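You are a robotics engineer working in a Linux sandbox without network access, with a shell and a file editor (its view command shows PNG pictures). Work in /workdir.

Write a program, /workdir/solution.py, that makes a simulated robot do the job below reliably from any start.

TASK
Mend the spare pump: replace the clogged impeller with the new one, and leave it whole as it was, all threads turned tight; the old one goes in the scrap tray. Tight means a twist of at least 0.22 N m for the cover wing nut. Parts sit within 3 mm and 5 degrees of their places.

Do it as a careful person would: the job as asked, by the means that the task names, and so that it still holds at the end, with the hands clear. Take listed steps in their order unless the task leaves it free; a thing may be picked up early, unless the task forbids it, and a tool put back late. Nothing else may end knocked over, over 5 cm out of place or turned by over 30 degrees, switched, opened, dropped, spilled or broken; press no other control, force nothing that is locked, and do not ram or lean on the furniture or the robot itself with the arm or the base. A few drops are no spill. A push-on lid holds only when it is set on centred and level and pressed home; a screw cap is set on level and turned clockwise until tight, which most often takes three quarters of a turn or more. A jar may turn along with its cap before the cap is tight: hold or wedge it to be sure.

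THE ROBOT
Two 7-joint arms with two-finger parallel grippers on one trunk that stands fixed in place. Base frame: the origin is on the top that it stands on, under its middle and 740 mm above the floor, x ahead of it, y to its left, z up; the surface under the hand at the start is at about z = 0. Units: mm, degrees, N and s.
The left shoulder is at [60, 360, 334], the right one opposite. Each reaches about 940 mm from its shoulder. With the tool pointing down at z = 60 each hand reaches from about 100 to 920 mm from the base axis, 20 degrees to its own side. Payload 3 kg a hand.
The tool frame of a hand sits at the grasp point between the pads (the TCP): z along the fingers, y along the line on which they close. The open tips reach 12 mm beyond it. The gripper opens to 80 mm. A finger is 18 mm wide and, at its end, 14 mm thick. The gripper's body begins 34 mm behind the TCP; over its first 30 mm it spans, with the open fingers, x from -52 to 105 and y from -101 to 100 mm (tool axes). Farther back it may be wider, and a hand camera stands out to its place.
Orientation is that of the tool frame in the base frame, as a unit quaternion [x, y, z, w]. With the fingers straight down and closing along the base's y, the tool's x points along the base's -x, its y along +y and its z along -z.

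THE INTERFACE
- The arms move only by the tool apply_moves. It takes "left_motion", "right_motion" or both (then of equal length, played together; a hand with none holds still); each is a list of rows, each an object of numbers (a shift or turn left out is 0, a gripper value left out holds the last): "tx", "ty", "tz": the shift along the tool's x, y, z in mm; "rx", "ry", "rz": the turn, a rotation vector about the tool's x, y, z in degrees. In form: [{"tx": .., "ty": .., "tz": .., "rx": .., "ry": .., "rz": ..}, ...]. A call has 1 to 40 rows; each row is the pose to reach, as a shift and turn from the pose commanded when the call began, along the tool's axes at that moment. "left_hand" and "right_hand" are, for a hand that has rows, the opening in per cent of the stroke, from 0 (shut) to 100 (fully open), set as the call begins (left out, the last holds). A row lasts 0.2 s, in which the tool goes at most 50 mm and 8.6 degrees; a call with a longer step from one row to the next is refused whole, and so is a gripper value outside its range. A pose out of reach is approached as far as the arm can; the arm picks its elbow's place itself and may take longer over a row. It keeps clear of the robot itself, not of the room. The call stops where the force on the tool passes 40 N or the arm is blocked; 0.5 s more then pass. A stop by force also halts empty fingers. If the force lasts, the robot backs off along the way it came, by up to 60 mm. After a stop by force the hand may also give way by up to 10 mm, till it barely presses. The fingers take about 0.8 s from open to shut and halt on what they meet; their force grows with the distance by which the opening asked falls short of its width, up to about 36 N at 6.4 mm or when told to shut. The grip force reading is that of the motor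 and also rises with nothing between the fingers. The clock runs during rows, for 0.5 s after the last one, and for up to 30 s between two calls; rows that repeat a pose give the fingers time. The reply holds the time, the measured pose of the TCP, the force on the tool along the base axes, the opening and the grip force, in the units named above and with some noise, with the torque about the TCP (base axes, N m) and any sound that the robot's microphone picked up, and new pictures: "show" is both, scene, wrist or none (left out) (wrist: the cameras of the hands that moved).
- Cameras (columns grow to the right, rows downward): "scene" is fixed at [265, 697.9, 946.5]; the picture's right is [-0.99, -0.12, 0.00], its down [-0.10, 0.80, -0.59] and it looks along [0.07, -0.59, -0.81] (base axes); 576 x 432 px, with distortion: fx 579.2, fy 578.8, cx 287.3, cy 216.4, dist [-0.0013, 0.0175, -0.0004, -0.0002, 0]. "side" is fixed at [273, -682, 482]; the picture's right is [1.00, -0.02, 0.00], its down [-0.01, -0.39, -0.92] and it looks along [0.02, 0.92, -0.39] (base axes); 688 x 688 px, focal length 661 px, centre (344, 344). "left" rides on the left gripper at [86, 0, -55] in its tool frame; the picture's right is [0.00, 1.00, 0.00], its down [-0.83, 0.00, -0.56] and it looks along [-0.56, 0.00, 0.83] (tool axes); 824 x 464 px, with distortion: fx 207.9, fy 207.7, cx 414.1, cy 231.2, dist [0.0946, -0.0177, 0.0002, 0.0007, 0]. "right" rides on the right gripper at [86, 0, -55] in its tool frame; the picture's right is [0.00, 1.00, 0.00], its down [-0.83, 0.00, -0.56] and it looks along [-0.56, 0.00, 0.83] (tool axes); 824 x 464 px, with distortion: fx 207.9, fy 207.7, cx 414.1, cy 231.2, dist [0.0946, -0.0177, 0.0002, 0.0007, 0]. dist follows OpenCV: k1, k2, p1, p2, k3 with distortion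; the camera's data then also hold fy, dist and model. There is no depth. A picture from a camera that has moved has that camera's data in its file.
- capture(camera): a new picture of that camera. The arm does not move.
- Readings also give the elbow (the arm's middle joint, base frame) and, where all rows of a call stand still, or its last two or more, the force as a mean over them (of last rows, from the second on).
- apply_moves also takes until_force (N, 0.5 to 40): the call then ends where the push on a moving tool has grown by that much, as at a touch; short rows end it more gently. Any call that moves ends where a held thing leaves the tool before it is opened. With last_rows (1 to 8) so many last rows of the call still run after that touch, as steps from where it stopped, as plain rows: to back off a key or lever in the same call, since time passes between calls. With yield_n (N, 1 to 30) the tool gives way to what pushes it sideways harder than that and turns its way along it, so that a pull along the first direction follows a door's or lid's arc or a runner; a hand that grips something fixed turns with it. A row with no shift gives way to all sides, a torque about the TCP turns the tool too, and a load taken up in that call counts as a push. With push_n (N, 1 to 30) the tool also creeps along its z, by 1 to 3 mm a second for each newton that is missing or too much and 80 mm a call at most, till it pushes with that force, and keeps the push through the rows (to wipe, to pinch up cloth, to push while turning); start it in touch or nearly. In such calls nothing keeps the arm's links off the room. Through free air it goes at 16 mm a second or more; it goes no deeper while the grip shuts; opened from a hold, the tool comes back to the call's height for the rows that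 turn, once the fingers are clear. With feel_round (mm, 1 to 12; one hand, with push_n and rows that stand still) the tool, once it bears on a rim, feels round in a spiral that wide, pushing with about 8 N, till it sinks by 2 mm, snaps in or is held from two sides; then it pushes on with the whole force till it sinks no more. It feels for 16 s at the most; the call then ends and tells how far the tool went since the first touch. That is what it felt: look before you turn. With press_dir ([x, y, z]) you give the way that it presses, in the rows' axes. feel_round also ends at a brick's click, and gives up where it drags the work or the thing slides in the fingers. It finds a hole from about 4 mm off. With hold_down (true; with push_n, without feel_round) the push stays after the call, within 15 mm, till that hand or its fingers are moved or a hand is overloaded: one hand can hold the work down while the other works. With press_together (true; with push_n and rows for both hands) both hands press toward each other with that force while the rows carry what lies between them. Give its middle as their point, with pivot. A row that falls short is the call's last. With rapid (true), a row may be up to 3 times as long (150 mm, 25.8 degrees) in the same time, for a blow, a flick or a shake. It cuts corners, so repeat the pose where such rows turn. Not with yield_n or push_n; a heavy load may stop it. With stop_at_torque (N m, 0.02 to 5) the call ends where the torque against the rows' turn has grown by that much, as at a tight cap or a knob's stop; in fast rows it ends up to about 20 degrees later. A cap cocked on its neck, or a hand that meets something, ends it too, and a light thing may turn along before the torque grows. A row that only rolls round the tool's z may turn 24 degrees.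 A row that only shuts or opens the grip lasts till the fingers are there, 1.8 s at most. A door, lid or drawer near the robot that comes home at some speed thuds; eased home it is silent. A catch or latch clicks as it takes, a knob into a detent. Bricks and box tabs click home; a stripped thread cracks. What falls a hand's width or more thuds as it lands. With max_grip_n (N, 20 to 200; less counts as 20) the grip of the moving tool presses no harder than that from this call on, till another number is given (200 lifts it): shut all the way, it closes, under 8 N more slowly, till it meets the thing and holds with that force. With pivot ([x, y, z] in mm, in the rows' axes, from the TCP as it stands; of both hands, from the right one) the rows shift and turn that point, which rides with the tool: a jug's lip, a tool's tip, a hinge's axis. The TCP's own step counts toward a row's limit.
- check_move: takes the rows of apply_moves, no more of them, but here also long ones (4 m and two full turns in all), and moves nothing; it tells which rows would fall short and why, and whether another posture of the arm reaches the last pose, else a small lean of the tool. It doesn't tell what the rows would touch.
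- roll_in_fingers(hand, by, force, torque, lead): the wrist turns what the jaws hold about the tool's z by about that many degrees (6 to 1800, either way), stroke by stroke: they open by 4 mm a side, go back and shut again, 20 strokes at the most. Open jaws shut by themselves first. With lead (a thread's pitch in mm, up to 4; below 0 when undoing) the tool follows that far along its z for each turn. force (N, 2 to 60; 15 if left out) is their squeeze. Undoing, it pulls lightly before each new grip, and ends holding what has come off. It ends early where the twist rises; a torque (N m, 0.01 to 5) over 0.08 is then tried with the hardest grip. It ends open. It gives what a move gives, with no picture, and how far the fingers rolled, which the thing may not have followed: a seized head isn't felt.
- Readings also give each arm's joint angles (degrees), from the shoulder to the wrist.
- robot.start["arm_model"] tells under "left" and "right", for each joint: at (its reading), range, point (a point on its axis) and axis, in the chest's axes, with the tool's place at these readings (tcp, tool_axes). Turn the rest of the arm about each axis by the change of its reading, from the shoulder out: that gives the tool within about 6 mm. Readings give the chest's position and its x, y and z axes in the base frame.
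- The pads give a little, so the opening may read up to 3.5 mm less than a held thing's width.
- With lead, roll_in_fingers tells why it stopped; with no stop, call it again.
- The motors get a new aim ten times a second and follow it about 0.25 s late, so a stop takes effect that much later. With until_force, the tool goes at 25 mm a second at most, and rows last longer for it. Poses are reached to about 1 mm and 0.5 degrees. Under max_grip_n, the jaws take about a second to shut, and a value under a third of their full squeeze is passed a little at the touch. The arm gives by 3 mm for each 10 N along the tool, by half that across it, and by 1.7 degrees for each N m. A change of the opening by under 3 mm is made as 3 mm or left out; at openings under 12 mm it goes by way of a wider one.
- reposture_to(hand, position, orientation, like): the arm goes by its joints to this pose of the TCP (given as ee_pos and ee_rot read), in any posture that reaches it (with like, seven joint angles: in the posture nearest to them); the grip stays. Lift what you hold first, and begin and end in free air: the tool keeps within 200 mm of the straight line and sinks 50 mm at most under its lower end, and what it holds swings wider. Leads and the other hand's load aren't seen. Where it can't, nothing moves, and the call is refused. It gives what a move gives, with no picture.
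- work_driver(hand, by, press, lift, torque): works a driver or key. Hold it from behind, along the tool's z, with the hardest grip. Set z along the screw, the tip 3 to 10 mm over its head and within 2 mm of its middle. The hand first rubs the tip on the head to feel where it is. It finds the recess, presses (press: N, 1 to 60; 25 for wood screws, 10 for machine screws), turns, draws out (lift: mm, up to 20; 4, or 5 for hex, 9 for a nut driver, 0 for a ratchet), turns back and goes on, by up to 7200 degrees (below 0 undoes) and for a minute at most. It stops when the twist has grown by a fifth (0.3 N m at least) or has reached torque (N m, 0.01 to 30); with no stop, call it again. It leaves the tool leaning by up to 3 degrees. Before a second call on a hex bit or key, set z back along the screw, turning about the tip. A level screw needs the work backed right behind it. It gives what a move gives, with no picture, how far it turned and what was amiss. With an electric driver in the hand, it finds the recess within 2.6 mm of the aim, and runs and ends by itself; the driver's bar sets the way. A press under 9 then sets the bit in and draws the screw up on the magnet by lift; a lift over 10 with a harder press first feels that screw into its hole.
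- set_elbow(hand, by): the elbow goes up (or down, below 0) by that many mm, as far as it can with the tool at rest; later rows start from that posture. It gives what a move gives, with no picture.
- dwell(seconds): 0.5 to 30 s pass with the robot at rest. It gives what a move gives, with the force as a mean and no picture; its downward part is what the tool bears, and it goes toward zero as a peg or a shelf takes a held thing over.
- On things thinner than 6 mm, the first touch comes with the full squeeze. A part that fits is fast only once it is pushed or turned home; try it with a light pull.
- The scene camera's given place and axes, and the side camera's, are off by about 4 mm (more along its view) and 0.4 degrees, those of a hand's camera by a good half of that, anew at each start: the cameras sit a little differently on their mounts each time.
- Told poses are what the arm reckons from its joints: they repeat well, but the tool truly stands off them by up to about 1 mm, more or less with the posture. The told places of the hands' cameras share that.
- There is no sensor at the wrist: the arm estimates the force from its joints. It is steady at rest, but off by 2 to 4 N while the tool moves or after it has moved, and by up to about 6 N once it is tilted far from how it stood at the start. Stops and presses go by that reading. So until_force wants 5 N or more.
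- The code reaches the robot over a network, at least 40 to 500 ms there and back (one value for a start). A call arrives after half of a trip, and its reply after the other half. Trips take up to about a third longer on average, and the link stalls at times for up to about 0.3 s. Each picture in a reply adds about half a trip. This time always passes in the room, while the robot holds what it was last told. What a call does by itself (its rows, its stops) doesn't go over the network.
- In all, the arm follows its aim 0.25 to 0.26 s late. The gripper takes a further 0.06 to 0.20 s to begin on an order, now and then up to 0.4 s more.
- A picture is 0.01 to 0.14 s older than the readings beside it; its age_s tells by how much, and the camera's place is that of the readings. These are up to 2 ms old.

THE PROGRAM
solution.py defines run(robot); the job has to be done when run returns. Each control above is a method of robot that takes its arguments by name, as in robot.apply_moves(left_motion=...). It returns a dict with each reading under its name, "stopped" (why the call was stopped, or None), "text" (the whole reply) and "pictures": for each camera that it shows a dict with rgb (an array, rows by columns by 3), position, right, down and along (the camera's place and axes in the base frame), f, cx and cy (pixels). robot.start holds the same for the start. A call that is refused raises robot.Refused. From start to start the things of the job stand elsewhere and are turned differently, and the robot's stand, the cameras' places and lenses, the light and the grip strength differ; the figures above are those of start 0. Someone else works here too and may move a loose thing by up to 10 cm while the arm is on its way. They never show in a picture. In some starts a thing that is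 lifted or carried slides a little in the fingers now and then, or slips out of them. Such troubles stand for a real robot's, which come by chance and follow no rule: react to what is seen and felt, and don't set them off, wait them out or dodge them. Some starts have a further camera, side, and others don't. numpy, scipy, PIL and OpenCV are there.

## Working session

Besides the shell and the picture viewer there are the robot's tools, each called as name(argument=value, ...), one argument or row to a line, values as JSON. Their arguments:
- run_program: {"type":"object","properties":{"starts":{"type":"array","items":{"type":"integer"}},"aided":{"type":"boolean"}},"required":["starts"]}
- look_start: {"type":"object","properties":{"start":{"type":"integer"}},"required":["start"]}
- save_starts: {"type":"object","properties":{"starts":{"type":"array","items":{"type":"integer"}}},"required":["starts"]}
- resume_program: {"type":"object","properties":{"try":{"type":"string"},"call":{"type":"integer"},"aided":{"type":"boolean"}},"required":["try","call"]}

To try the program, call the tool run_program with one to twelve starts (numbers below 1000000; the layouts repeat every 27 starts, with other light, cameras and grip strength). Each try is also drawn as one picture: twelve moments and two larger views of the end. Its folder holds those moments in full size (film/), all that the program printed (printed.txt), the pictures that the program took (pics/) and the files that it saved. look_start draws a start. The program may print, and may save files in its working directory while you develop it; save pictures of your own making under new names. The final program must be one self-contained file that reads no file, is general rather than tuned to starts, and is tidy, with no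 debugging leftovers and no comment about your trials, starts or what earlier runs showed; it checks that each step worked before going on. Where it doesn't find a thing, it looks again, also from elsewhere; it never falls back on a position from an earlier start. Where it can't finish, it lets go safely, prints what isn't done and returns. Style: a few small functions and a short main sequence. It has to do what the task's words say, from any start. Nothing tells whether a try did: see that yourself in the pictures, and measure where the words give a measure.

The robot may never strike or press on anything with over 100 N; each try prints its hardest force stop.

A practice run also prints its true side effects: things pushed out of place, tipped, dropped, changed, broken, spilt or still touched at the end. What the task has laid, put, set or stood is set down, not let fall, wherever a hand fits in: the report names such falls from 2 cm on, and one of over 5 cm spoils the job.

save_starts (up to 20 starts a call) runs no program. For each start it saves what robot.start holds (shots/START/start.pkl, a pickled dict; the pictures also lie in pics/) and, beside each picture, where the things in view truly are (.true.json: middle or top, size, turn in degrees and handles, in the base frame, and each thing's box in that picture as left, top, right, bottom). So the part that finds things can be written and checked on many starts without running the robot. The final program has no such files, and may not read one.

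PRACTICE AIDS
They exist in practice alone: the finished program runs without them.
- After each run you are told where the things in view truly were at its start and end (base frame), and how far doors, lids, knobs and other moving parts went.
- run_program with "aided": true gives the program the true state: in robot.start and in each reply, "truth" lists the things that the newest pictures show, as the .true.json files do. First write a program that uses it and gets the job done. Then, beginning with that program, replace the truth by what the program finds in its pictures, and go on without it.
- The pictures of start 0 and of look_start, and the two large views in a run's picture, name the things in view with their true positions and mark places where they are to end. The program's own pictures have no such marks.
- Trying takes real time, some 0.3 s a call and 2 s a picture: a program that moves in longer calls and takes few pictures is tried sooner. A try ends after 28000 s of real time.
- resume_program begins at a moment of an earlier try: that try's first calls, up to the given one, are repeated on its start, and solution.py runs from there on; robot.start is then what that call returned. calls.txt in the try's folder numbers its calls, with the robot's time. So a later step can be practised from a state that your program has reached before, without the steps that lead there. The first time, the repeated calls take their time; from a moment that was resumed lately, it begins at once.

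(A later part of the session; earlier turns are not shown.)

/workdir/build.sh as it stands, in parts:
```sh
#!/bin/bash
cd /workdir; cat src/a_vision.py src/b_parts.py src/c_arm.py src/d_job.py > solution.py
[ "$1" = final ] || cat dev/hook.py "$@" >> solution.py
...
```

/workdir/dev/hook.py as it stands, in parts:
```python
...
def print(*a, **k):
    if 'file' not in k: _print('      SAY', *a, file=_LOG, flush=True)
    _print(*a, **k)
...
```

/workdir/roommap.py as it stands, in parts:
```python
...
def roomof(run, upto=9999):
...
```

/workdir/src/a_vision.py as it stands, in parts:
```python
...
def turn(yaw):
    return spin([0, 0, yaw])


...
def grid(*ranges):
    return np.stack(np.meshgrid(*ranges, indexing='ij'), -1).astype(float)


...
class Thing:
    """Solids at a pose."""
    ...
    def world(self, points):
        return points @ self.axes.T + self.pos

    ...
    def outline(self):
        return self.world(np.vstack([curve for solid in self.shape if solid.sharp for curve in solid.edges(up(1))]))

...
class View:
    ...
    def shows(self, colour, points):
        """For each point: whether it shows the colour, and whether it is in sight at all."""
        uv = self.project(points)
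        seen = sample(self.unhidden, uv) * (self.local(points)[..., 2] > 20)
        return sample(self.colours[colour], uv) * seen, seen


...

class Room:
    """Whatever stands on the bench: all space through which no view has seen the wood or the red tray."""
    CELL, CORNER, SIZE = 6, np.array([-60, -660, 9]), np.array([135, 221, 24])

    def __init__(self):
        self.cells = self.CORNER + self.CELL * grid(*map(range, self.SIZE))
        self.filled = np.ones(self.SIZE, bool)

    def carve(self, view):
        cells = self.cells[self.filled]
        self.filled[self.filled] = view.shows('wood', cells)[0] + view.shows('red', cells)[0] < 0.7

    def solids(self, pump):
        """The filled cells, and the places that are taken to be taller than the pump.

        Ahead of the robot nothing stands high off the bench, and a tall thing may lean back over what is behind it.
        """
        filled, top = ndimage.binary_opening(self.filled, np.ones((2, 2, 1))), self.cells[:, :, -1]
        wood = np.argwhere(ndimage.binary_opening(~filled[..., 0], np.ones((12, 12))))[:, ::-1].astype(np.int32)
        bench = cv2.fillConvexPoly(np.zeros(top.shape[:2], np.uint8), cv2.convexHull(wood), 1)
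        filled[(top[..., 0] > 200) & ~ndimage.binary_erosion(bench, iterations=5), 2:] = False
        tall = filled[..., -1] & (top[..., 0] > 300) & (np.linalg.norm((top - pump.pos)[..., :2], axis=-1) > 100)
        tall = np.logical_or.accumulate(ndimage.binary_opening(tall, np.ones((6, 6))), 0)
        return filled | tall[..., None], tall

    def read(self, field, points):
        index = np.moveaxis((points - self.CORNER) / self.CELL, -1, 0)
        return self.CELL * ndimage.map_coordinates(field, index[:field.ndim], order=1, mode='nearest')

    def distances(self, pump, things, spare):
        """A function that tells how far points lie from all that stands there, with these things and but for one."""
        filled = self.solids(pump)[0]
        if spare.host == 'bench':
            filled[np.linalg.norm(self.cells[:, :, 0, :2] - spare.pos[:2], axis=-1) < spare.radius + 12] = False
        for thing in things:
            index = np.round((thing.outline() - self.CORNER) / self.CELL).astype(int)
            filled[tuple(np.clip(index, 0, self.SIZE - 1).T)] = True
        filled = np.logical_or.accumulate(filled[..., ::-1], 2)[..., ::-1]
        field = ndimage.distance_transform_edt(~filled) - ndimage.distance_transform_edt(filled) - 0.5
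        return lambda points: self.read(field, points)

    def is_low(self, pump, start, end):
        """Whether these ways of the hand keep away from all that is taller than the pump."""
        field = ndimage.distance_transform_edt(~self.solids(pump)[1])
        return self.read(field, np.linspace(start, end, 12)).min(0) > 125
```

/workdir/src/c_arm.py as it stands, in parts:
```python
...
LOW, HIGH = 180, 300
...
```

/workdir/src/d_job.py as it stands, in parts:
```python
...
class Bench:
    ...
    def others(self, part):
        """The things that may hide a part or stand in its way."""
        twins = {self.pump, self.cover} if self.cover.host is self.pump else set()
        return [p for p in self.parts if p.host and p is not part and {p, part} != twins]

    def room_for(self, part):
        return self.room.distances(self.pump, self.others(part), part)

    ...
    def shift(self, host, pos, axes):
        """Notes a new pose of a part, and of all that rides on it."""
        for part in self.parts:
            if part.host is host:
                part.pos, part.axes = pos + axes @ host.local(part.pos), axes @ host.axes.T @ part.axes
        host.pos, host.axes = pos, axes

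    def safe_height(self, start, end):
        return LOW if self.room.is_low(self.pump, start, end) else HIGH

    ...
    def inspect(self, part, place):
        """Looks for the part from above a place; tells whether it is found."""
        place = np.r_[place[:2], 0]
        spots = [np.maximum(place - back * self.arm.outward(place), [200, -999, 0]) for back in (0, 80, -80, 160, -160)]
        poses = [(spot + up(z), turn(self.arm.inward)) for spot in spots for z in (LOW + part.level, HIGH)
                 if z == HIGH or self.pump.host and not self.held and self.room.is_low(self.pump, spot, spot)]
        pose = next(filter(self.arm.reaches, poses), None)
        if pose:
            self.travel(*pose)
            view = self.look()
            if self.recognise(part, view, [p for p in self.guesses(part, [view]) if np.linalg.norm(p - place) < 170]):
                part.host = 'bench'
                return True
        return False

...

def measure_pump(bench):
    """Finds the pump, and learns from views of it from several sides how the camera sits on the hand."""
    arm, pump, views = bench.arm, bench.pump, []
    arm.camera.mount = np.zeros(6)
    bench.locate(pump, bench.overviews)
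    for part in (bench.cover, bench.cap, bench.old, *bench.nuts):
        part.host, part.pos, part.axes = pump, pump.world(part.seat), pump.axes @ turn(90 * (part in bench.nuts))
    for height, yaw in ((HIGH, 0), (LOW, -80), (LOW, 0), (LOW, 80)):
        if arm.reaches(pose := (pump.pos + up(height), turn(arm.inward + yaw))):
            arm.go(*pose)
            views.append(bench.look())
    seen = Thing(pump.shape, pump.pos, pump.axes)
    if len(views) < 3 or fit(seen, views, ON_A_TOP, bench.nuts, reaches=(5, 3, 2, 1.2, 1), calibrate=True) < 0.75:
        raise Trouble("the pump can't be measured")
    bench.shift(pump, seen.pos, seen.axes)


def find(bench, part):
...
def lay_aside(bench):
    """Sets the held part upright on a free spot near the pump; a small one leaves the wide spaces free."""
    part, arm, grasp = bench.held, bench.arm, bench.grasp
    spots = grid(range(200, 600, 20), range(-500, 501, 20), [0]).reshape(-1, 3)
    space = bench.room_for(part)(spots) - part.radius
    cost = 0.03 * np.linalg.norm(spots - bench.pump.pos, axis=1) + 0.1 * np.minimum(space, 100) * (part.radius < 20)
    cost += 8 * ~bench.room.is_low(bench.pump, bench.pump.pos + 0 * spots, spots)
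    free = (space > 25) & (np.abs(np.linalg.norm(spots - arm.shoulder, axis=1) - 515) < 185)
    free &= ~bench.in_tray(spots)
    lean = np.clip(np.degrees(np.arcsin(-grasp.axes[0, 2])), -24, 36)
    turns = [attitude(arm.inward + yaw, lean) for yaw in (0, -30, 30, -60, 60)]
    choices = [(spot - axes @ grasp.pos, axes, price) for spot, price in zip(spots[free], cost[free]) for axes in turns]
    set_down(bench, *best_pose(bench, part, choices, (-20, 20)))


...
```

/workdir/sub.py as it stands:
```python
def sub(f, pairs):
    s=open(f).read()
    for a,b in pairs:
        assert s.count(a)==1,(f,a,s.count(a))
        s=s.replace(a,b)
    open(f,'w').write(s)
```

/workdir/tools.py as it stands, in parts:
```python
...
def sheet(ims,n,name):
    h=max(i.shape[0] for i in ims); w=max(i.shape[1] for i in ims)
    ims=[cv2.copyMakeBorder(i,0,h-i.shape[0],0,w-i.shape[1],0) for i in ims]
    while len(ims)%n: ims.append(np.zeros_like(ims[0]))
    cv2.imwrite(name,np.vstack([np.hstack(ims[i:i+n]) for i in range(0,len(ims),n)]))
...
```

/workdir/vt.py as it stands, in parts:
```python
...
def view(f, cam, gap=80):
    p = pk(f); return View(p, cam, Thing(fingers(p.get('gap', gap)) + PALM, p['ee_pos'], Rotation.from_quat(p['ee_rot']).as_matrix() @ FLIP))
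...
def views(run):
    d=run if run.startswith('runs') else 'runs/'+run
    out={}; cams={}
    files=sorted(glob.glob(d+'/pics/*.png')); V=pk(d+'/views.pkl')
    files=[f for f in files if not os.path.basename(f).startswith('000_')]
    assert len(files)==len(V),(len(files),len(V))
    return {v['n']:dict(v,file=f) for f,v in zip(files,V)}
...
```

View /workdir/v/a.png

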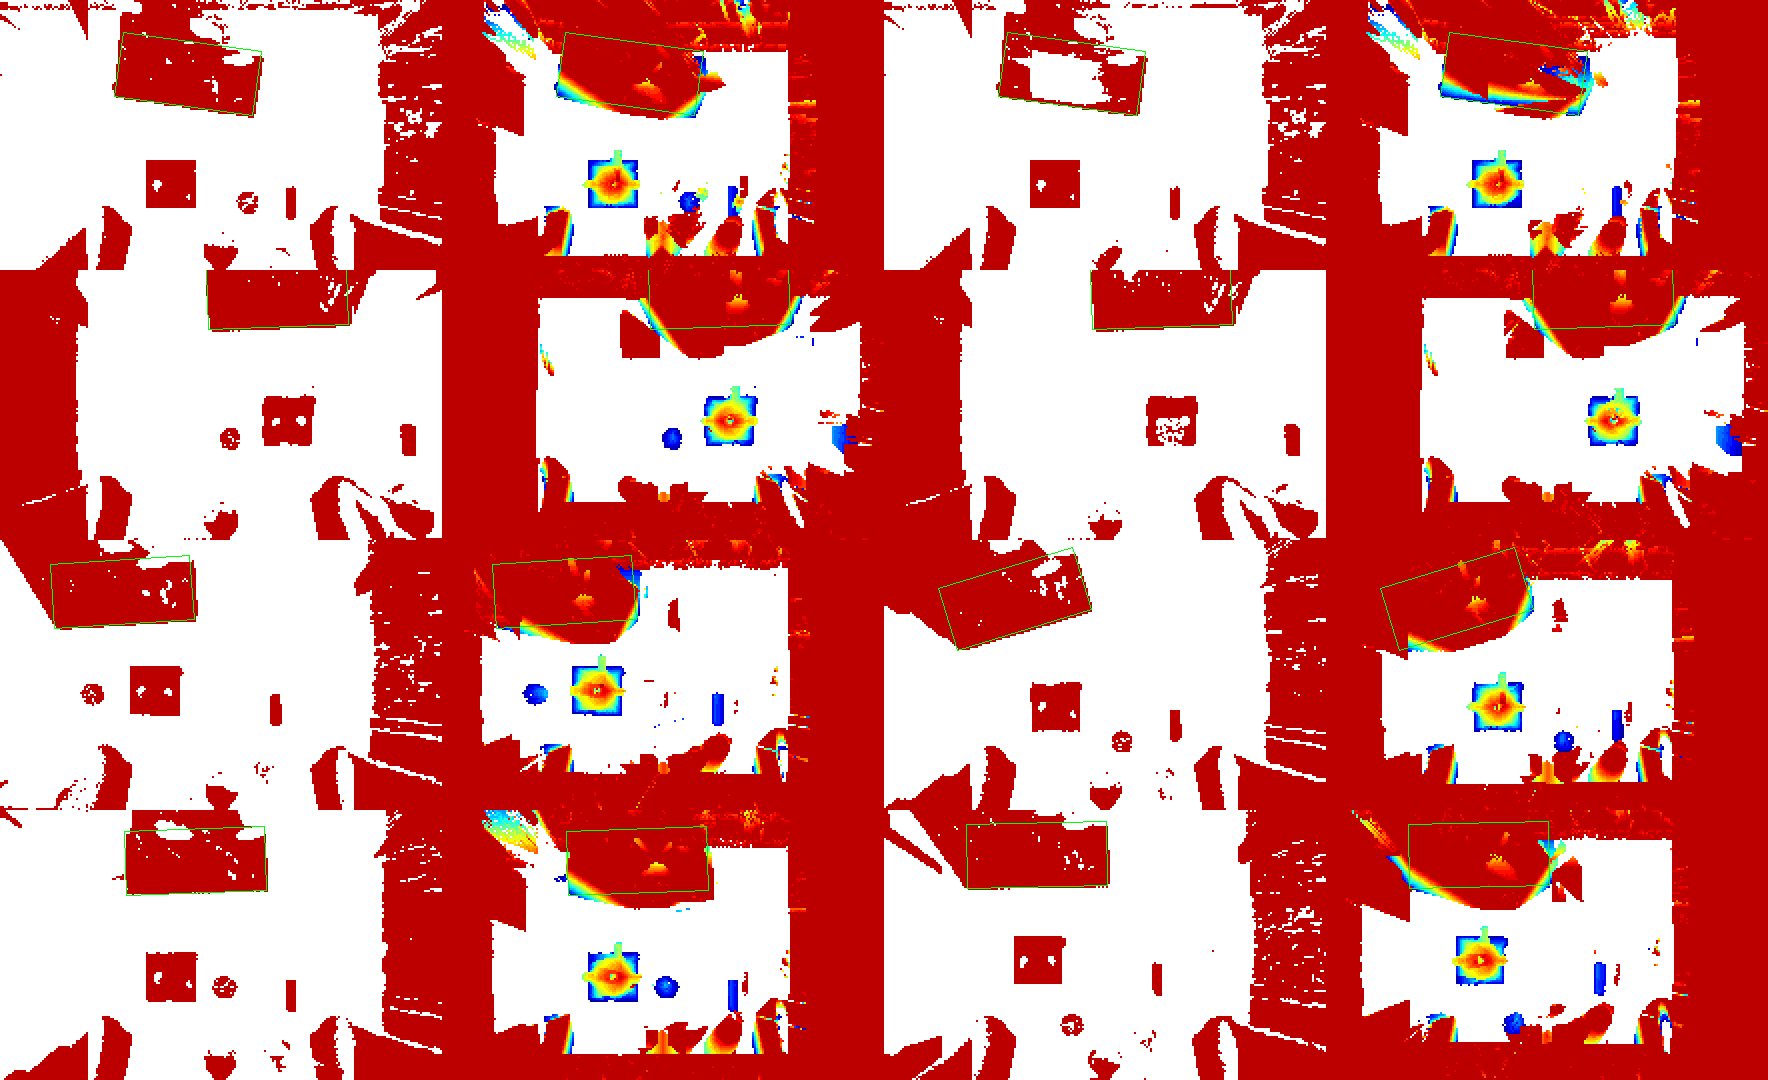

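```bash
cd /workdir && python3 - <<'E'
s=open('src/a_vision.py').read()
i=s.index('class Room:')
s=s[:i]+'''class Room:
    """Whatever stands on the bench: all space through which no view has seen the wood or the red tray."""
    CELL, CORNER, SIZE = 6, np.array([-60, -660, 9]), np.array([135, 221, 24])

    def __init__(self):
        self.cells = self.CORNER + self.CELL * grid(*map(range, self.SIZE))
        self.filled = np.ones(self.SIZE, bool)
        self.on_bench, self.from_tall = np.ones(self.SIZE[1], bool), np.zeros(self.SIZE[:2])

    def carve(self, view):
        cells = self.cells[self.filled]
        self.filled[self.filled] = view.shows('wood', cells)[0] + view.shows('red', cells)[0] < 0.7

    def survey(self, pump):
        """Takes any wide thing ahead of the robot, but for the pump, to be tall and to lean back."""
        foot, places = ndimage.binary_closing(self.filled[..., 0], iterations=2), self.cells[:, :, 0, :2]
        self.on_bench = ndimage.binary_opening(~foot, np.ones((20, 10))).any(0)
        foot &= self.on_bench & (places[..., 0] > 300) & (np.linalg.norm(places - pump.pos[:2], axis=-1) > 110)
        tall = np.logical_or.accumulate(ndimage.binary_opening(foot, np.ones((10, 10))), 0)
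        tall[-1] = True
        self.from_tall = ndimage.distance_transform_edt(~tall)

    def read(self, field, points):
        index = np.moveaxis((points - self.CORNER) / self.CELL, -1, 0)
        return self.CELL * ndimage.map_coordinates(field, index[:field.ndim], order=1, mode='nearest')

    def is_low(self, start, end):
        """Whether these ways of the hand keep away from all that is taller than the pump."""
        return self.read(self.from_tall, np.linspace(start, end, 12)).min(0) > 125

    def distances(self, things, spare):
        """A function that tells how far points lie from all that stands there, with these things and but for one."""
        filled = ndimage.binary_opening(self.filled, np.ones((2, 2, 1)))
        filled[~ndimage.binary_dilation(filled[..., 0] & self.on_bench, iterations=8), 1:] = False
        filled[self.from_tall < 2] = True
        if spare.host == 'bench':
            filled[np.linalg.norm(self.cells[:, :, 0, :2] - spare.pos[:2], axis=-1) < spare.radius + 12] = False
        for thing in things:
            index = np.round((thing.outline() - self.CORNER) / self.CELL).astype(int)
            filled[tuple(np.clip(index, 0, self.SIZE - 1).T)] = True
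        filled = np.logical_or.accumulate(filled[..., ::-1], 2)[..., ::-1]
        field = ndimage.distance_transform_edt(~filled) - ndimage.distance_transform_edt(filled) - 0.5
        return lambda points: self.read(field, points)
'''
open('src/a_vision.py','w').write(s)
from sub import sub
sub('src/d_job.py',[
("self.room.distances(self.pump, self.others(part), part)","self.room.distances(self.others(part), part)"),
("self.room.is_low(self.pump, start, end)","self.room.is_low(start, end)"),
("if z == HIGH or self.pump.host and not self.held and self.room.is_low(self.pump, spot, spot)]","if z == HIGH or not self.held and self.room.is_low(spot, spot)]"),
("bench.room.is_low(bench.pump, bench.pump.pos + 0 * spots, spots)","bench.room.is_low(bench.pump.pos + 0 * spots, spots)"),
("    bench.shift(pump, seen.pos, seen.axes)\n","    bench.shift(pump, seen.pos, seen.axes)\n    bench.room.survey(pump)\n"),
])
E
cat > t11.py <<'E'
from roommap import *
ims=[]
for r in sys.argv[1:]:
    V=views(r); n=max(k for k,v in V.items() if 'measure_pump' in v['who'] and k<100)
    R,V=roomof(r,n); R.survey(R.pump)
    f=R.distances([],type('S',(),dict(host=None)))
    h=(f(R.cells)<0).sum(2)
    k=2
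    im=cv2.applyColorMap((h*10).astype(np.uint8),cv2.COLORMAP_JET); im[h==0]=255
    im[(R.from_tall*6<125)&(h==0)]=(200,200,200)
    im=cv2.resize(im[::-1,::-1],None,fx=2,fy=2,interpolation=cv2.INTER_NEAREST)
    L=R.leaf; c=Thing([],L['centre'],turn(L['yaw'])).world(np.array([[1,1,0],[1,-1,0],[-1,-1,0],[-1,1,0]])*np.array(L['size'])/2)
    cv2.polylines(im,[np.c_[(220-(c[:,1]+660)/6)*k,(134-(c[:,0]+60)/6)*k].astype(np.int32)],True,(0,255,0),1)
    cv2.putText(im,r,(5,260),0,.5,(255,255,255))
    ims.append(im)
sheet(ims,4,'v/a.png')
E
./build.sh; python3 t11.py $(ls runs | grep 023_) 022_start1 022_start5 022_start6 022_start9
```

```text
1163 solution.pyTraceback (most recent call last):
  File "/workdir/t11.py", line 4, in <module>
    V=views(r); n=max(k for k,v in V.items() if 'measure_pump' in v['who'] and k<100)
                  ~~~^^^^^^^^^^^^^^^^^^^^^^^^^^^^^^^^^^^^^^^^^^^^^^^^^^^^^^^^^^^^^^^^
ValueError: max() iterable argument is empty
```

View /workdir/v/a.png

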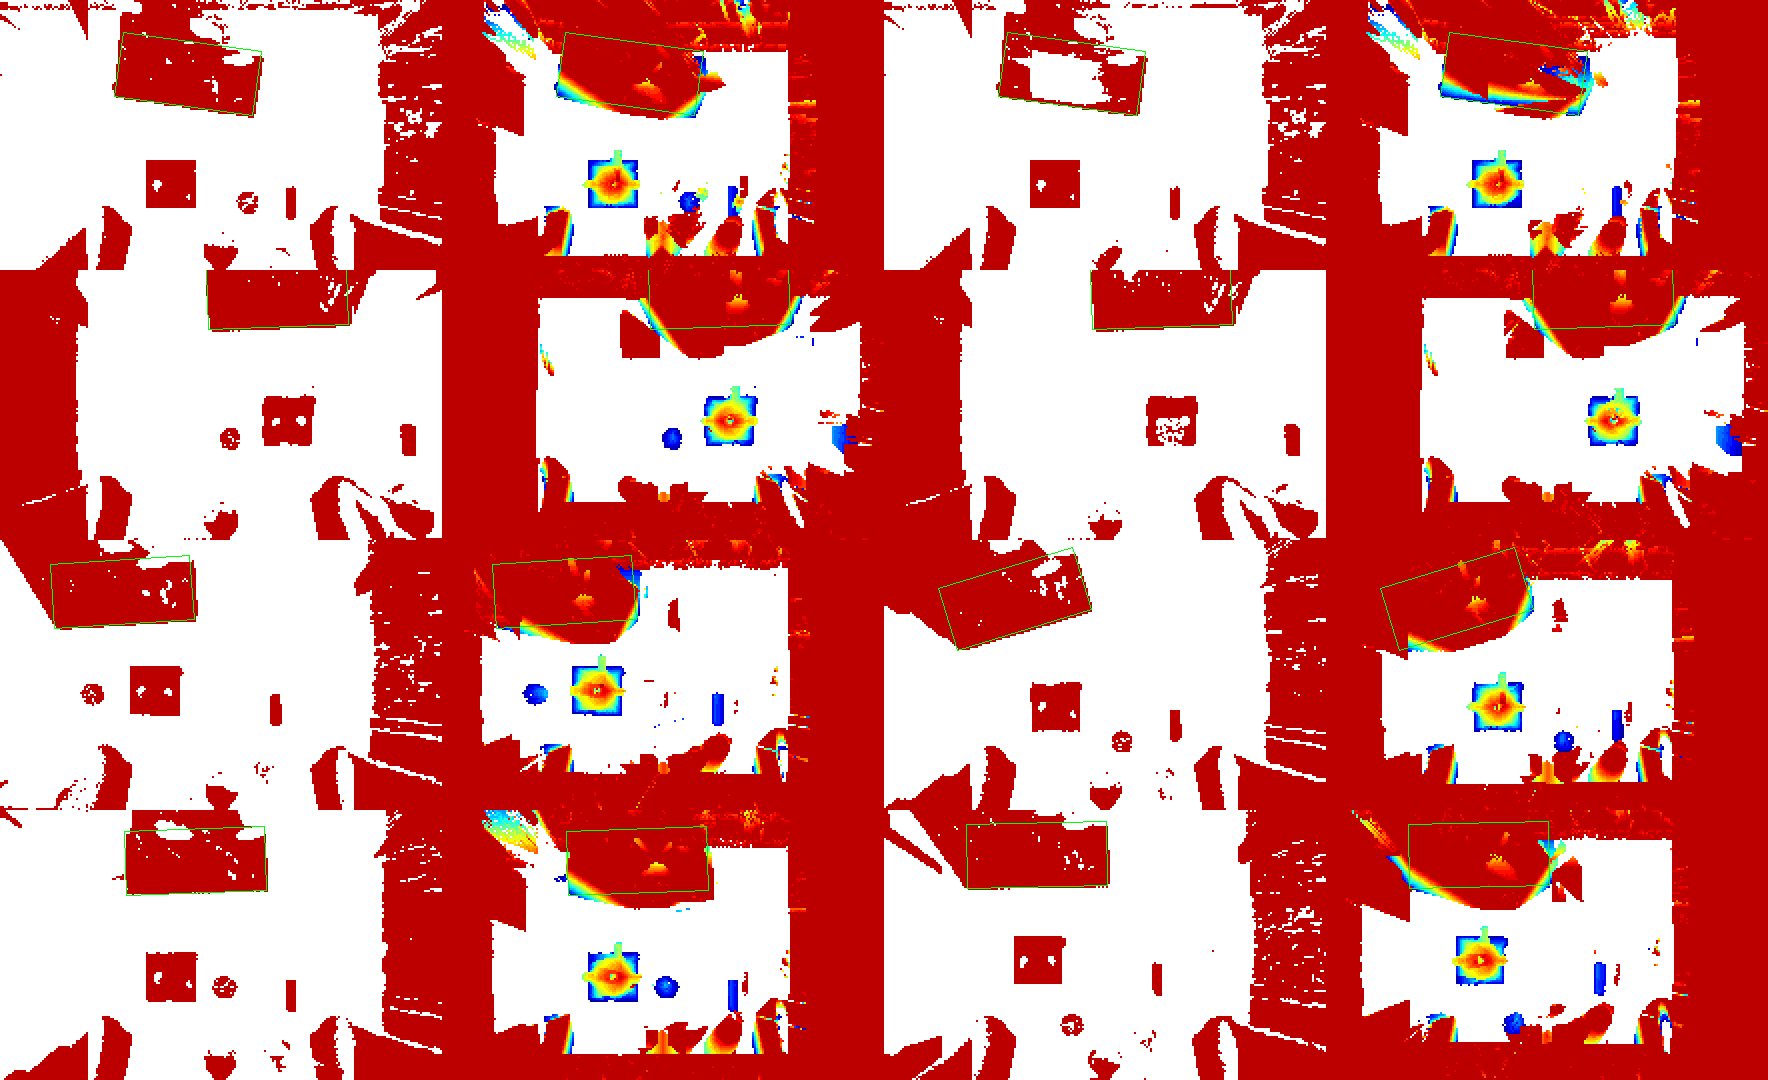

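```bash
cd /workdir && python3 - <<'E'
from vt import *
V=views('023_start0'); print([(k,v['who']) for k,v in V.items()][:10])
E
sed -i "s/n=max(k for k,v in V.items() if 'measure_pump' in v\['who'\] and k<100)/n=sorted(V)[6]/" t11.py; python3 t11.py $(ls runs | grep 023_) 022_start1 022_start5 022_start6 022_start9
```

```text
[(5, '_run_module_as_main>choose_arm>look'), (6, '_run_module_as_main>choose_arm>look'), (10, 'inspect>look>look'), (13, 'measure_pump>look>look'), (16, 'measure_pump>look>look'), (19, 'measure_pump>look>look'), (22, 'measure_pump>look>look'), (25, 'inspect>look>look'), (28, 'inspect>look>look'), (32, 'watch_pump>look>look')]
```

View /workdir/v/a.png

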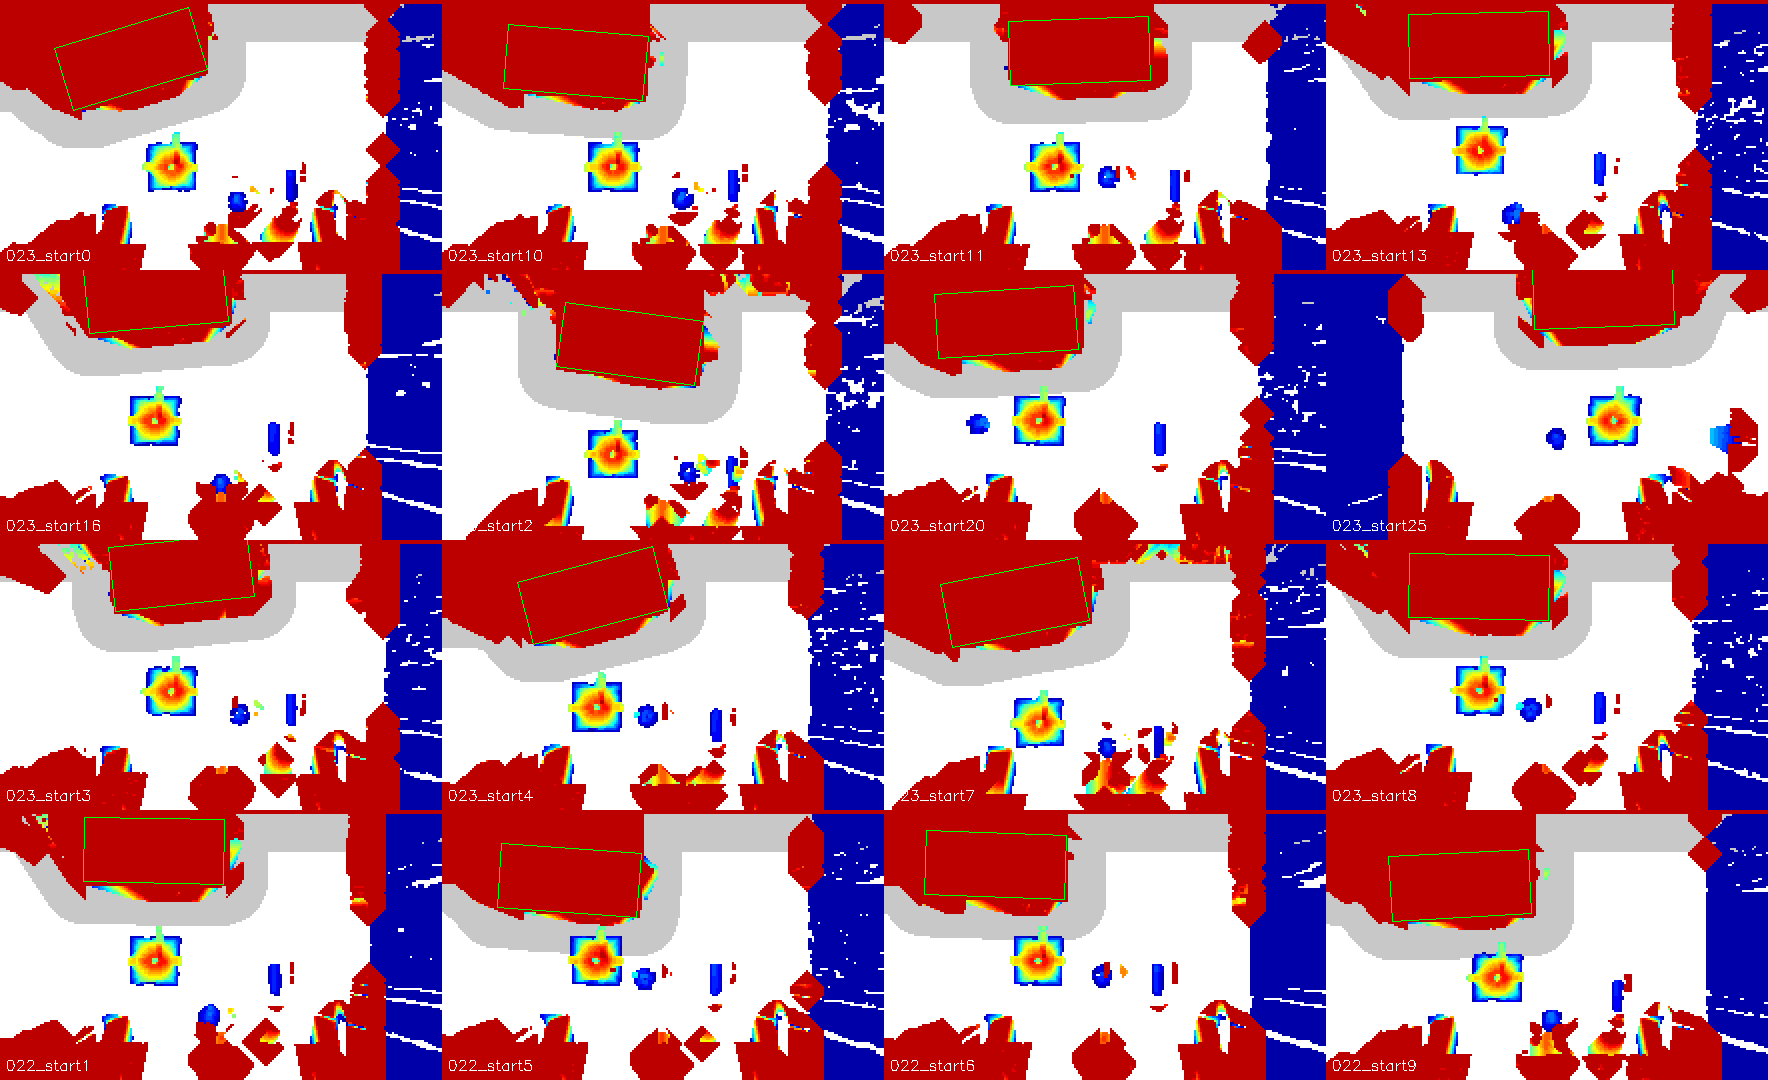

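run_program(
  starts=[14,15,17,18,19,21,22,23,24,26,29,52],
  aided=true,
)

```text
start 14: the program ran to its end; ended at 1044 s after 1057 calls; force stops 0; side effects: none; picture: runs/024_start14/film.png
truly, at the start (base frame, mm): new impeller middle [144.0, -96.0, 15.0], turned 146.0 degrees; pump cover middle [195.0, 150.0, 106.0], turned -90.0 degrees; shaft cap middle [195.0, 150.0, 105.0], turned -90.0 degrees; cover wing nut middle [195.0, 218.0, 105.0], turned -90.0 degrees; cover wing nut middle [195.0, 82.0, 105.0], turned -90.0 degrees; scrap top [278.0, -72.0, 4.0], turned -98.0 degrees; pump leaflet middle [521.0, 201.0, 133.0], turned -99.0 degrees; scrap tray middle [278.0, -72.0, 14.0], turned -98.0 degrees
truly, at the end (base frame, mm): new impeller middle [195.0, 151.0, 81.0], turned 29.0 degrees; pump cover middle [195.0, 150.0, 106.0], turned -91.0 degrees; shaft cap middle [195.0, 150.0, 105.0], turned -74.0 degrees; cover wing nut middle [195.0, 218.0, 105.0], turned 133.0 degrees; cover wing nut middle [195.0, 82.0, 105.0], turned -43.0 degrees; clogged impeller middle [279.0, -71.0, 19.0], turned -105.0 degrees; scrap top [278.0, -72.0, 4.0], turned -98.0 degrees; spare pump body middle [208.0, 150.0, 53.0], turned -90.0 degrees; scrap tray middle [278.0, -72.0, 14.0], turned -98.0 degrees; pump leaflet middle [521.0, 201.0, 133.0], turned -99.0 degrees; penlight middle [140.0, -210.0, 11.0], turned 1.0 degrees; grease tub middle [-20.0, -170.0, 35.0], turned -86.0 degrees
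Trouble: the new impeller has slid in the fingers
Trouble: the new impeller has slid in the fingers

start 15: the program ran to its end; ended at 1039 s after 999 calls; force stops 0; side effects: none; picture: runs/024_start15/film.png
truly, at the start (base frame, mm): new impeller middle [116.0, 108.0, 15.0], turned 43.0 degrees; pump cover middle [295.0, 200.0, 106.0], turned -90.0 degrees; cover wing nut middle [295.0, 268.0, 105.0], turned -90.0 degrees; cover wing nut middle [295.0, 132.0, 105.0], turned -90.0 degrees; scrap top [421.0, -31.0, 4.0], turned -98.0 degrees; pump leaflet middle [614.0, 195.0, 133.0], turned -93.0 degrees; scrap tray middle [421.0, -31.0, 14.0], turned -98.0 degrees; spare pump body middle [308.0, 200.0, 53.0], turned -90.0 degrees
truly, at the end (base frame, mm): new impeller middle [295.0, 200.0, 81.0], turned -90.0 degrees; pump cover middle [295.0, 200.0, 106.0], turned -90.0 degrees; shaft cap middle [295.0, 200.0, 105.0], turned -103.0 degrees; cover wing nut middle [295.0, 268.0, 105.0], turned 130.0 degrees; cover wing nut middle [295.0, 132.0, 105.0], turned -53.0 degrees; clogged impeller middle [410.0, -51.0, 19.0], turned -120.0 degrees; scrap top [421.0, -31.0, 4.0], turned -98.0 degrees; spare pump body middle [308.0, 200.0, 53.0], turned -90.0 degrees; scrap tray middle [421.0, -31.0, 14.0], turned -98.0 degrees; pump leaflet middle [614.0, 195.0, 133.0], turned -93.0 degrees; penlight middle [240.0, -160.0, 11.0], turned 1.0 degrees; grease tub middle [80.0, -120.0, 35.0], turned -86.0 degrees
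Trouble: the new impeller has slid in the fingers

start 17: the program ran to its end; ended at 916 s after 868 calls; force stops 0; side effects: none; picture: runs/024_start17/film.png
truly, at the start (base frame, mm): new impeller middle [141.0, -20.0, 15.0], turned 98.0 degrees; pump cover middle [295.0, 150.0, 106.0], turned -90.0 degrees; cover wing nut middle [295.0, 218.0, 105.0], turned -90.0 degrees; cover wing nut middle [295.0, 82.0, 105.0], turned -90.0 degrees; scrap top [353.0, -82.0, 4.0], turned -86.0 degrees; pump leaflet middle [658.0, 193.0, 133.0], turned -94.0 degrees; scrap tray middle [353.0, -82.0, 14.0], turned -86.0 degrees; spare pump body middle [308.0, 150.0, 53.0], turned -90.0 degrees
truly, at the end (base frame, mm): new impeller middle [295.0, 150.0, 81.0], turned -30.0 degrees; pump cover middle [294.0, 150.0, 106.0], turned -90.0 degrees; shaft cap middle [295.0, 150.0, 105.0], turned -90.0 degrees; cover wing nut middle [295.0, 218.0, 105.0], turned 132.0 degrees; cover wing nut middle [294.0, 82.0, 105.0], turned -50.0 degrees; clogged impeller middle [354.0, -82.0, 19.0], turned -90.0 degrees; scrap top [353.0, -82.0, 4.0], turned -86.0 degrees; spare pump body middle [308.0, 150.0, 53.0], turned -90.0 degrees; scrap tray middle [353.0, -82.0, 14.0], turned -86.0 degrees; penlight middle [240.0, -210.0, 11.0], turned 1.0 degrees; grease tub middle [80.0, -170.0, 35.0], turned -86.0 degrees; pump leaflet middle [658.0, 193.0, 133.0], turned -94.0 degrees

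start 18: the program ran to its end; ended at 984 s after 1039 calls; force stops 0; side effects: none; picture: runs/024_start18/film.png
truly, at the start (base frame, mm): new impeller middle [85.0, 133.0, 15.0], turned 31.0 degrees; pump cover middle [245.0, 150.0, 106.0], turned -90.0 degrees; shaft cap middle [245.0, 150.0, 105.0], turned -90.0 degrees; cover wing nut middle [245.0, 218.0, 105.0], turned -90.0 degrees; cover wing nut middle [245.0, 82.0, 105.0], turned -90.0 degrees; scrap top [347.0, -90.0, 4.0], turned -84.0 degrees; pump leaflet middle [544.0, 104.0, 133.0], turned -92.0 degrees; scrap tray middle [347.0, -90.0, 14.0], turned -84.0 degrees
truly, at the end (base frame, mm): new impeller middle [245.0, 149.0, 81.0], turned -90.0 degrees; pump cover middle [244.0, 149.0, 106.0], turned -90.0 degrees; shaft cap middle [245.0, 150.0, 105.0], turned -90.0 degrees; cover wing nut middle [245.0, 218.0, 105.0], turned 164.0 degrees; cover wing nut middle [245.0, 82.0, 105.0], turned -45.0 degrees; clogged impeller middle [349.0, -91.0, 19.0], turned -135.0 degrees; scrap top [347.0, -90.0, 4.0], turned -84.0 degrees; spare pump body middle [258.0, 150.0, 53.0], turned -90.0 degrees; scrap tray middle [347.0, -90.0, 14.0], turned -84.0 degrees; pump leaflet middle [544.0, 104.0, 133.0], turned -92.0 degrees; penlight middle [190.0, -210.0, 11.0], turned 1.0 degrees; grease tub middle [30.0, -170.0, 35.0], turned -86.0 degrees
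Trouble: a part slipped out of the fingers
Trouble: the right arm can't reach [221. 320.  89.]

start 19: the program ran to its end; ended at 426 s after 433 calls; force stops 0; side effects: none; picture: runs/024_start19/film.png
truly, at the start (base frame, mm): new impeller middle [134.0, 89.0, 15.0], turned -1.0 degrees; pump cover middle [295.0, 200.0, 106.0], turned -90.0 degrees; shaft cap middle [295.0, 200.0, 105.0], turned -90.0 degrees; cover wing nut middle [295.0, 268.0, 105.0], turned -90.0 degrees; cover wing nut middle [295.0, 132.0, 105.0], turned -90.0 degrees; clogged impeller middle [295.0, 200.0, 81.0], turned -90.0 degrees; scrap top [267.0, -25.0, 4.0], turned -72.0 degrees; pump leaflet middle [538.0, 298.0, 133.0], turned -85.0 degrees
truly, at the end (base frame, mm): new impeller middle [134.0, 89.0, 15.0], turned -1.0 degrees; pump cover middle [295.0, 200.0, 106.0], turned -90.0 degrees; shaft cap middle [295.0, 200.0, 105.0], turned -90.0 degrees; cover wing nut middle [295.0, 268.0, 105.0], turned -38.0 degrees; cover wing nut middle [295.0, 132.0, 105.0], turned -90.0 degrees; scrap top [267.0, -25.0, 4.0], turned -72.0 degrees; spare pump body middle [308.0, 200.0, 53.0], turned -90.0 degrees; pump leaflet middle [538.0, 298.0, 133.0], turned -85.0 degrees; scrap tray middle [267.0, -25.0, 14.0], turned -72.0 degrees
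Trouble: the wing nut is not to be seen on the pump
Trouble: the wing nut is not to be seen on the pump
Trouble: the wing nut is not where it was
Trouble: the wing nut is not to be seen on the pump
Trouble: the wing nut is not to be seen on the pump
Trouble: the right arm can't reach [303. 398. 300.]
Trouble: the cover doesn't come off
Trouble: the cover doesn't come off
Trouble: the cover doesn't come off
Trouble: the cover doesn't come off
Trouble: the cover doesn't come off
Trouble: the cover doesn't come off
Trouble: the cover doesn't come off
Trouble: the cover doesn't come off
Not done: remove cover
Not done: remove shaft cap
Not done: scrap clogged impeller
Not done: mount new impeller
Not done: press on shaft cap
Not done: mount cover
Not done: screw on wing nut
Not done: screw on wing nut
Not done: tighten wing nut
Not done: tighten wing nut

start 21: the program ran to its end; ended at 1098 s after 1331 calls; force stops 0; side effects: none; picture: runs/024_start21/film.png
truly, at the start (base frame, mm): new impeller middle [101.0, 132.0, 15.0], turned -164.0 degrees; pump cover middle [245.0, 200.0, 106.0], turned -90.0 degrees; shaft cap middle [245.0, 200.0, 105.0], turned -90.0 degrees; cover wing nut middle [245.0, 268.0, 105.0], turned -90.0 degrees; cover wing nut middle [245.0, 132.0, 105.0], turned -90.0 degrees; scrap top [322.0, -37.0, 4.0], turned -92.0 degrees; pump leaflet middle [598.0, 201.0, 133.0], turned -104.0 degrees; scrap tray middle [322.0, -37.0, 14.0], turned -92.0 degrees; spare pump body middle [258.0, 200.0, 53.0], turned -90.0 degrees
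truly, at the end (base frame, mm): new impeller middle [245.0, 200.0, 81.0], turned -90.0 degrees; pump cover middle [245.0, 201.0, 106.0], turned -90.0 degrees; shaft cap middle [245.0, 200.0, 106.0], turned -105.0 degrees; cover wing nut middle [245.0, 268.0, 105.0], turned -49.0 degrees; cover wing nut middle [245.0, 132.0, 105.0], turned -44.0 degrees; clogged impeller middle [322.0, -36.0, 19.0], turned -90.0 degrees; scrap top [322.0, -37.0, 4.0], turned -92.0 degrees; spare pump body middle [258.0, 200.0, 53.0], turned -90.0 degrees; scrap tray middle [322.0, -37.0, 14.0], turned -92.0 degrees; pump leaflet middle [598.0, 201.0, 133.0], turned -104.0 degrees; penlight middle [190.0, -160.0, 11.0], turned 1.0 degrees; grease tub middle [30.0, -120.0, 35.0], turned -86.0 degrees
Trouble: the cover doesn't go on
Trouble: a wing nut isn't tight yet
Trouble: a wing nut isn't tight yet
Trouble: a wing nut isn't tight yet
Trouble: a wing nut isn't tight yet
Trouble: a wing nut isn't tight yet

start 22: the program ran to its end; ended at 964 s after 975 calls; force stops 0; side effects: none; picture: runs/024_start22/film.png
truly, at the start (base frame, mm): new impeller middle [119.0, -12.0, 15.0], turned 7.0 degrees; pump cover middle [245.0, 150.0, 106.0], turned -90.0 degrees; shaft cap middle [245.0, 150.0, 105.0], turned -90.0 degrees; cover wing nut middle [245.0, 218.0, 105.0], turned -90.0 degrees; cover wing nut middle [245.0, 82.0, 105.0], turned -90.0 degrees; scrap top [280.0, -49.0, 4.0], turned -117.0 degrees; pump leaflet middle [521.0, 234.0, 133.0], turned -98.0 degrees
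truly, at the end (base frame, mm): new impeller middle [245.0, 150.0, 81.0], turned -90.0 degrees; pump cover middle [245.0, 150.0, 106.0], turned -90.0 degrees; shaft cap middle [245.0, 150.0, 105.0], turned -90.0 degrees; cover wing nut middle [245.0, 218.0, 105.0], turned 125.0 degrees; cover wing nut middle [245.0, 82.0, 105.0], turned -47.0 degrees; clogged impeller middle [282.0, -48.0, 19.0], turned -90.0 degrees; scrap top [280.0, -48.0, 4.0], turned -117.0 degrees; spare pump body middle [258.0, 150.0, 53.0], turned -90.0 degrees; scrap tray middle [280.0, -48.0, 14.0], turned -117.0 degrees; pump leaflet middle [521.0, 234.0, 133.0], turned -98.0 degrees; penlight middle [190.0, -210.0, 11.0], turned 1.0 degrees; grease tub middle [30.0, -170.0, 35.0], turned -86.0 degrees
Trouble: the new impeller is not where it was

start 23: the program ran to its end; ended at 804 s after 892 calls; force stops 0; side effects: none; picture: runs/024_start23/film.png
truly, at the start (base frame, mm): new impeller middle [220.0, -8.0, 15.0], turned 93.0 degrees; pump cover middle [245.0, 150.0, 106.0], turned -90.0 degrees; shaft cap middle [245.0, 150.0, 105.0], turned -90.0 degrees; cover wing nut middle [245.0, 218.0, 105.0], turned -90.0 degrees; cover wing nut middle [245.0, 82.0, 105.0], turned -90.0 degrees; scrap top [382.0, -114.0, 4.0], turned -102.0 degrees; pump leaflet middle [605.0, 57.0, 133.0], turned -82.0 degrees
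truly, at the end (base frame, mm): new impeller middle [246.0, 150.0, 81.0], turned 91.0 degrees; pump cover middle [245.0, 150.0, 106.0], turned -90.0 degrees; shaft cap middle [245.0, 150.0, 105.0], turned -90.0 degrees; cover wing nut middle [245.0, 218.0, 105.0], turned 138.0 degrees; cover wing nut middle [245.0, 82.0, 105.0], turned 131.0 degrees; clogged impeller middle [383.0, -113.0, 19.0], turned -135.0 degrees; scrap top [382.0, -114.0, 4.0], turned -102.0 degrees; spare pump body middle [259.0, 150.0, 53.0], turned -90.0 degrees; scrap tray middle [382.0, -114.0, 14.0], turned -102.0 degrees; pump leaflet middle [605.0, 57.0, 133.0], turned -82.0 degrees; penlight middle [190.0, -210.0, 11.0], turned 1.0 degrees; grease tub middle [30.0, -170.0, 35.0], turned -86.0 degrees
Trouble: the wing nut is not where it was

start 24: the program ran to its end; ended at 795 s after 962 calls; force stops 0; side effects: none; picture: runs/024_start24/film.png
truly, at the start (base frame, mm): new impeller middle [112.0, 3.0, 15.0], turned -72.0 degrees; pump cover middle [245.0, 150.0, 106.0], turned -90.0 degrees; cover wing nut middle [245.0, 218.0, 105.0], turned -90.0 degrees; cover wing nut middle [245.0, 82.0, 105.0], turned -90.0 degrees; scrap top [441.0, -77.0, 4.0], turned -120.0 degrees; pump leaflet middle [505.0, 270.0, 133.0], turned -100.0 degrees; scrap tray middle [441.0, -77.0, 14.0], turned -120.0 degrees
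truly, at the end (base frame, mm): new impeller middle [245.0, 149.0, 81.0], turned 150.0 degrees; pump cover middle [244.0, 150.0, 106.0], turned -90.0 degrees; shaft cap middle [245.0, 150.0, 106.0], turned -90.0 degrees; cover wing nut middle [245.0, 218.0, 105.0], turned -41.0 degrees; cover wing nut middle [245.0, 82.0, 105.0], turned -48.0 degrees; clogged impeller middle [442.0, -76.0, 19.0], turned -90.0 degrees; scrap top [441.0, -77.0, 4.0], turned -120.0 degrees; spare pump body middle [258.0, 150.0, 53.0], turned -90.0 degrees; pump leaflet middle [505.0, 270.0, 133.0], turned -100.0 degrees; scrap tray middle [441.0, -77.0, 14.0], turned -120.0 degrees; penlight middle [190.0, -210.0, 11.0], turned 1.0 degrees; grease tub middle [30.0, -170.0, 35.0], turned -86.0 degrees
Trouble: a part slipped out of the fingers
Trouble: the new impeller is not where it was

start 26: the program ran to its end; ended at 843 s after 938 calls; force stops 0; side effects: none; picture: runs/024_start26/film.png
truly, at the start (base frame, mm): new impeller middle [154.0, 6.0, 15.0], turned 111.0 degrees; pump cover middle [295.0, 150.0, 106.0], turned -90.0 degrees; shaft cap middle [295.0, 150.0, 105.0], turned -90.0 degrees; cover wing nut middle [295.0, 218.0, 105.0], turned -90.0 degrees; cover wing nut middle [295.0, 82.0, 105.0], turned -90.0 degrees; scrap top [328.0, -53.0, 4.0], turned -109.0 degrees; pump leaflet middle [619.0, 269.0, 133.0], turned -93.0 degrees; scrap tray middle [328.0, -53.0, 14.0], turned -109.0 degrees
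truly, at the end (base frame, mm): new impeller middle [295.0, 150.0, 81.0], turned 29.0 degrees; pump cover middle [295.0, 150.0, 106.0], turned -90.0 degrees; shaft cap middle [295.0, 150.0, 105.0], turned -106.0 degrees; cover wing nut middle [295.0, 218.0, 105.0], turned 145.0 degrees; cover wing nut middle [295.0, 82.0, 105.0], turned -41.0 degrees; clogged impeller middle [327.0, -53.0, 19.0], turned -90.0 degrees; scrap top [328.0, -53.0, 4.0], turned -109.0 degrees; spare pump body middle [308.0, 150.0, 53.0], turned -90.0 degrees; scrap tray middle [328.0, -53.0, 14.0], turned -109.0 degrees; penlight middle [240.0, -210.0, 11.0], turned 1.0 degrees; grease tub middle [80.0, -170.0, 35.0], turned -86.0 degrees; pump leaflet middle [619.0, 269.0, 133.0], turned -93.0 degrees
Trouble: a part slipped out of the fingers

start 29: the program ran to its end; ended at 824 s after 892 calls; force stops 0; side effects: none; picture: runs/024_start29/film.png
truly, at the start (base frame, mm): new impeller middle [139.0, -84.0, 15.0], turned -174.0 degrees; pump cover middle [195.0, 150.0, 106.0], turned -90.0 degrees; shaft cap middle [195.0, 150.0, 105.0], turned -90.0 degrees; cover wing nut middle [195.0, 218.0, 105.0], turned -90.0 degrees; cover wing nut middle [195.0, 82.0, 105.0], turned -90.0 degrees; scrap top [260.0, -103.0, 4.0], turned -92.0 degrees; pump leaflet middle [522.0, 96.0, 133.0], turned -98.0 degrees; scrap tray middle [260.0, -103.0, 14.0], turned -92.0 degrees
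truly, at the end (base frame, mm): new impeller middle [195.0, 150.0, 81.0], turned 90.0 degrees; pump cover middle [195.0, 150.0, 106.0], turned -90.0 degrees; shaft cap middle [195.0, 150.0, 105.0], turned -74.0 degrees; cover wing nut middle [195.0, 218.0, 105.0], turned -42.0 degrees; cover wing nut middle [195.0, 82.0, 105.0], turned -42.0 degrees; clogged impeller middle [260.0, -102.0, 19.0], turned -30.0 degrees; scrap top [260.0, -103.0, 4.0], turned -92.0 degrees; spare pump body middle [208.0, 150.0, 53.0], turned -90.0 degrees; scrap tray middle [260.0, -103.0, 14.0], turned -92.0 degrees; pump leaflet middle [522.0, 96.0, 133.0], turned -98.0 degrees; penlight middle [140.0, -210.0, 11.0], turned 1.0 degrees; grease tub middle [-20.0, -170.0, 35.0], turned -86.0 degrees

start 52: the program ran to its end; ended at 850 s after 922 calls; force stops 0; side effects: none; picture: runs/024_start52/film.png
truly, at the start (base frame, mm): new impeller middle [239.0, -28.0, 15.0], turned -1.0 degrees; pump cover middle [295.0, -200.0, 106.0], turned -90.0 degrees; shaft cap middle [295.0, -200.0, 105.0], turned -90.0 degrees; cover wing nut middle [295.0, -132.0, 105.0], turned -90.0 degrees; cover wing nut middle [295.0, -268.0, 105.0], turned -90.0 degrees; scrap top [484.0, -371.0, 4.0], turned -88.0 degrees; pump leaflet middle [670.0, -173.0, 133.0], turned -88.0 degrees; penlight middle [240.0, -560.0, 11.0], turned 1.0 degrees; scrap tray middle [484.0, -371.0, 14.0], turned -88.0 degrees; grease tub middle [80.0, -520.0, 35.0], turned -86.0 degrees; spare pump body middle [309.0, -200.0, 53.0], turned -90.0 degrees
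truly, at the end (base frame, mm): new impeller middle [296.0, -200.0, 81.0], turned -30.0 degrees; pump cover middle [295.0, -200.0, 106.0], turned -90.0 degrees; cover wing nut middle [295.0, -132.0, 105.0], turned 133.0 degrees; cover wing nut middle [295.0, -268.0, 105.0], turned 130.0 degrees; clogged impeller middle [469.0, -349.0, 19.0], turned -14.0 degrees; scrap top [484.0, -371.0, 4.0], turned -88.0 degrees; spare pump body middle [309.0, -200.0, 53.0], turned -90.0 degrees; scrap tray middle [484.0, -371.0, 14.0], turned -88.0 degrees; penlight middle [240.0, -560.0, 11.0], turned 1.0 degrees; grease tub middle [80.0, -520.0, 35.0], turned -86.0 degrees; pump leaflet middle [670.0, -173.0, 133.0], turned -88.0 degrees
```

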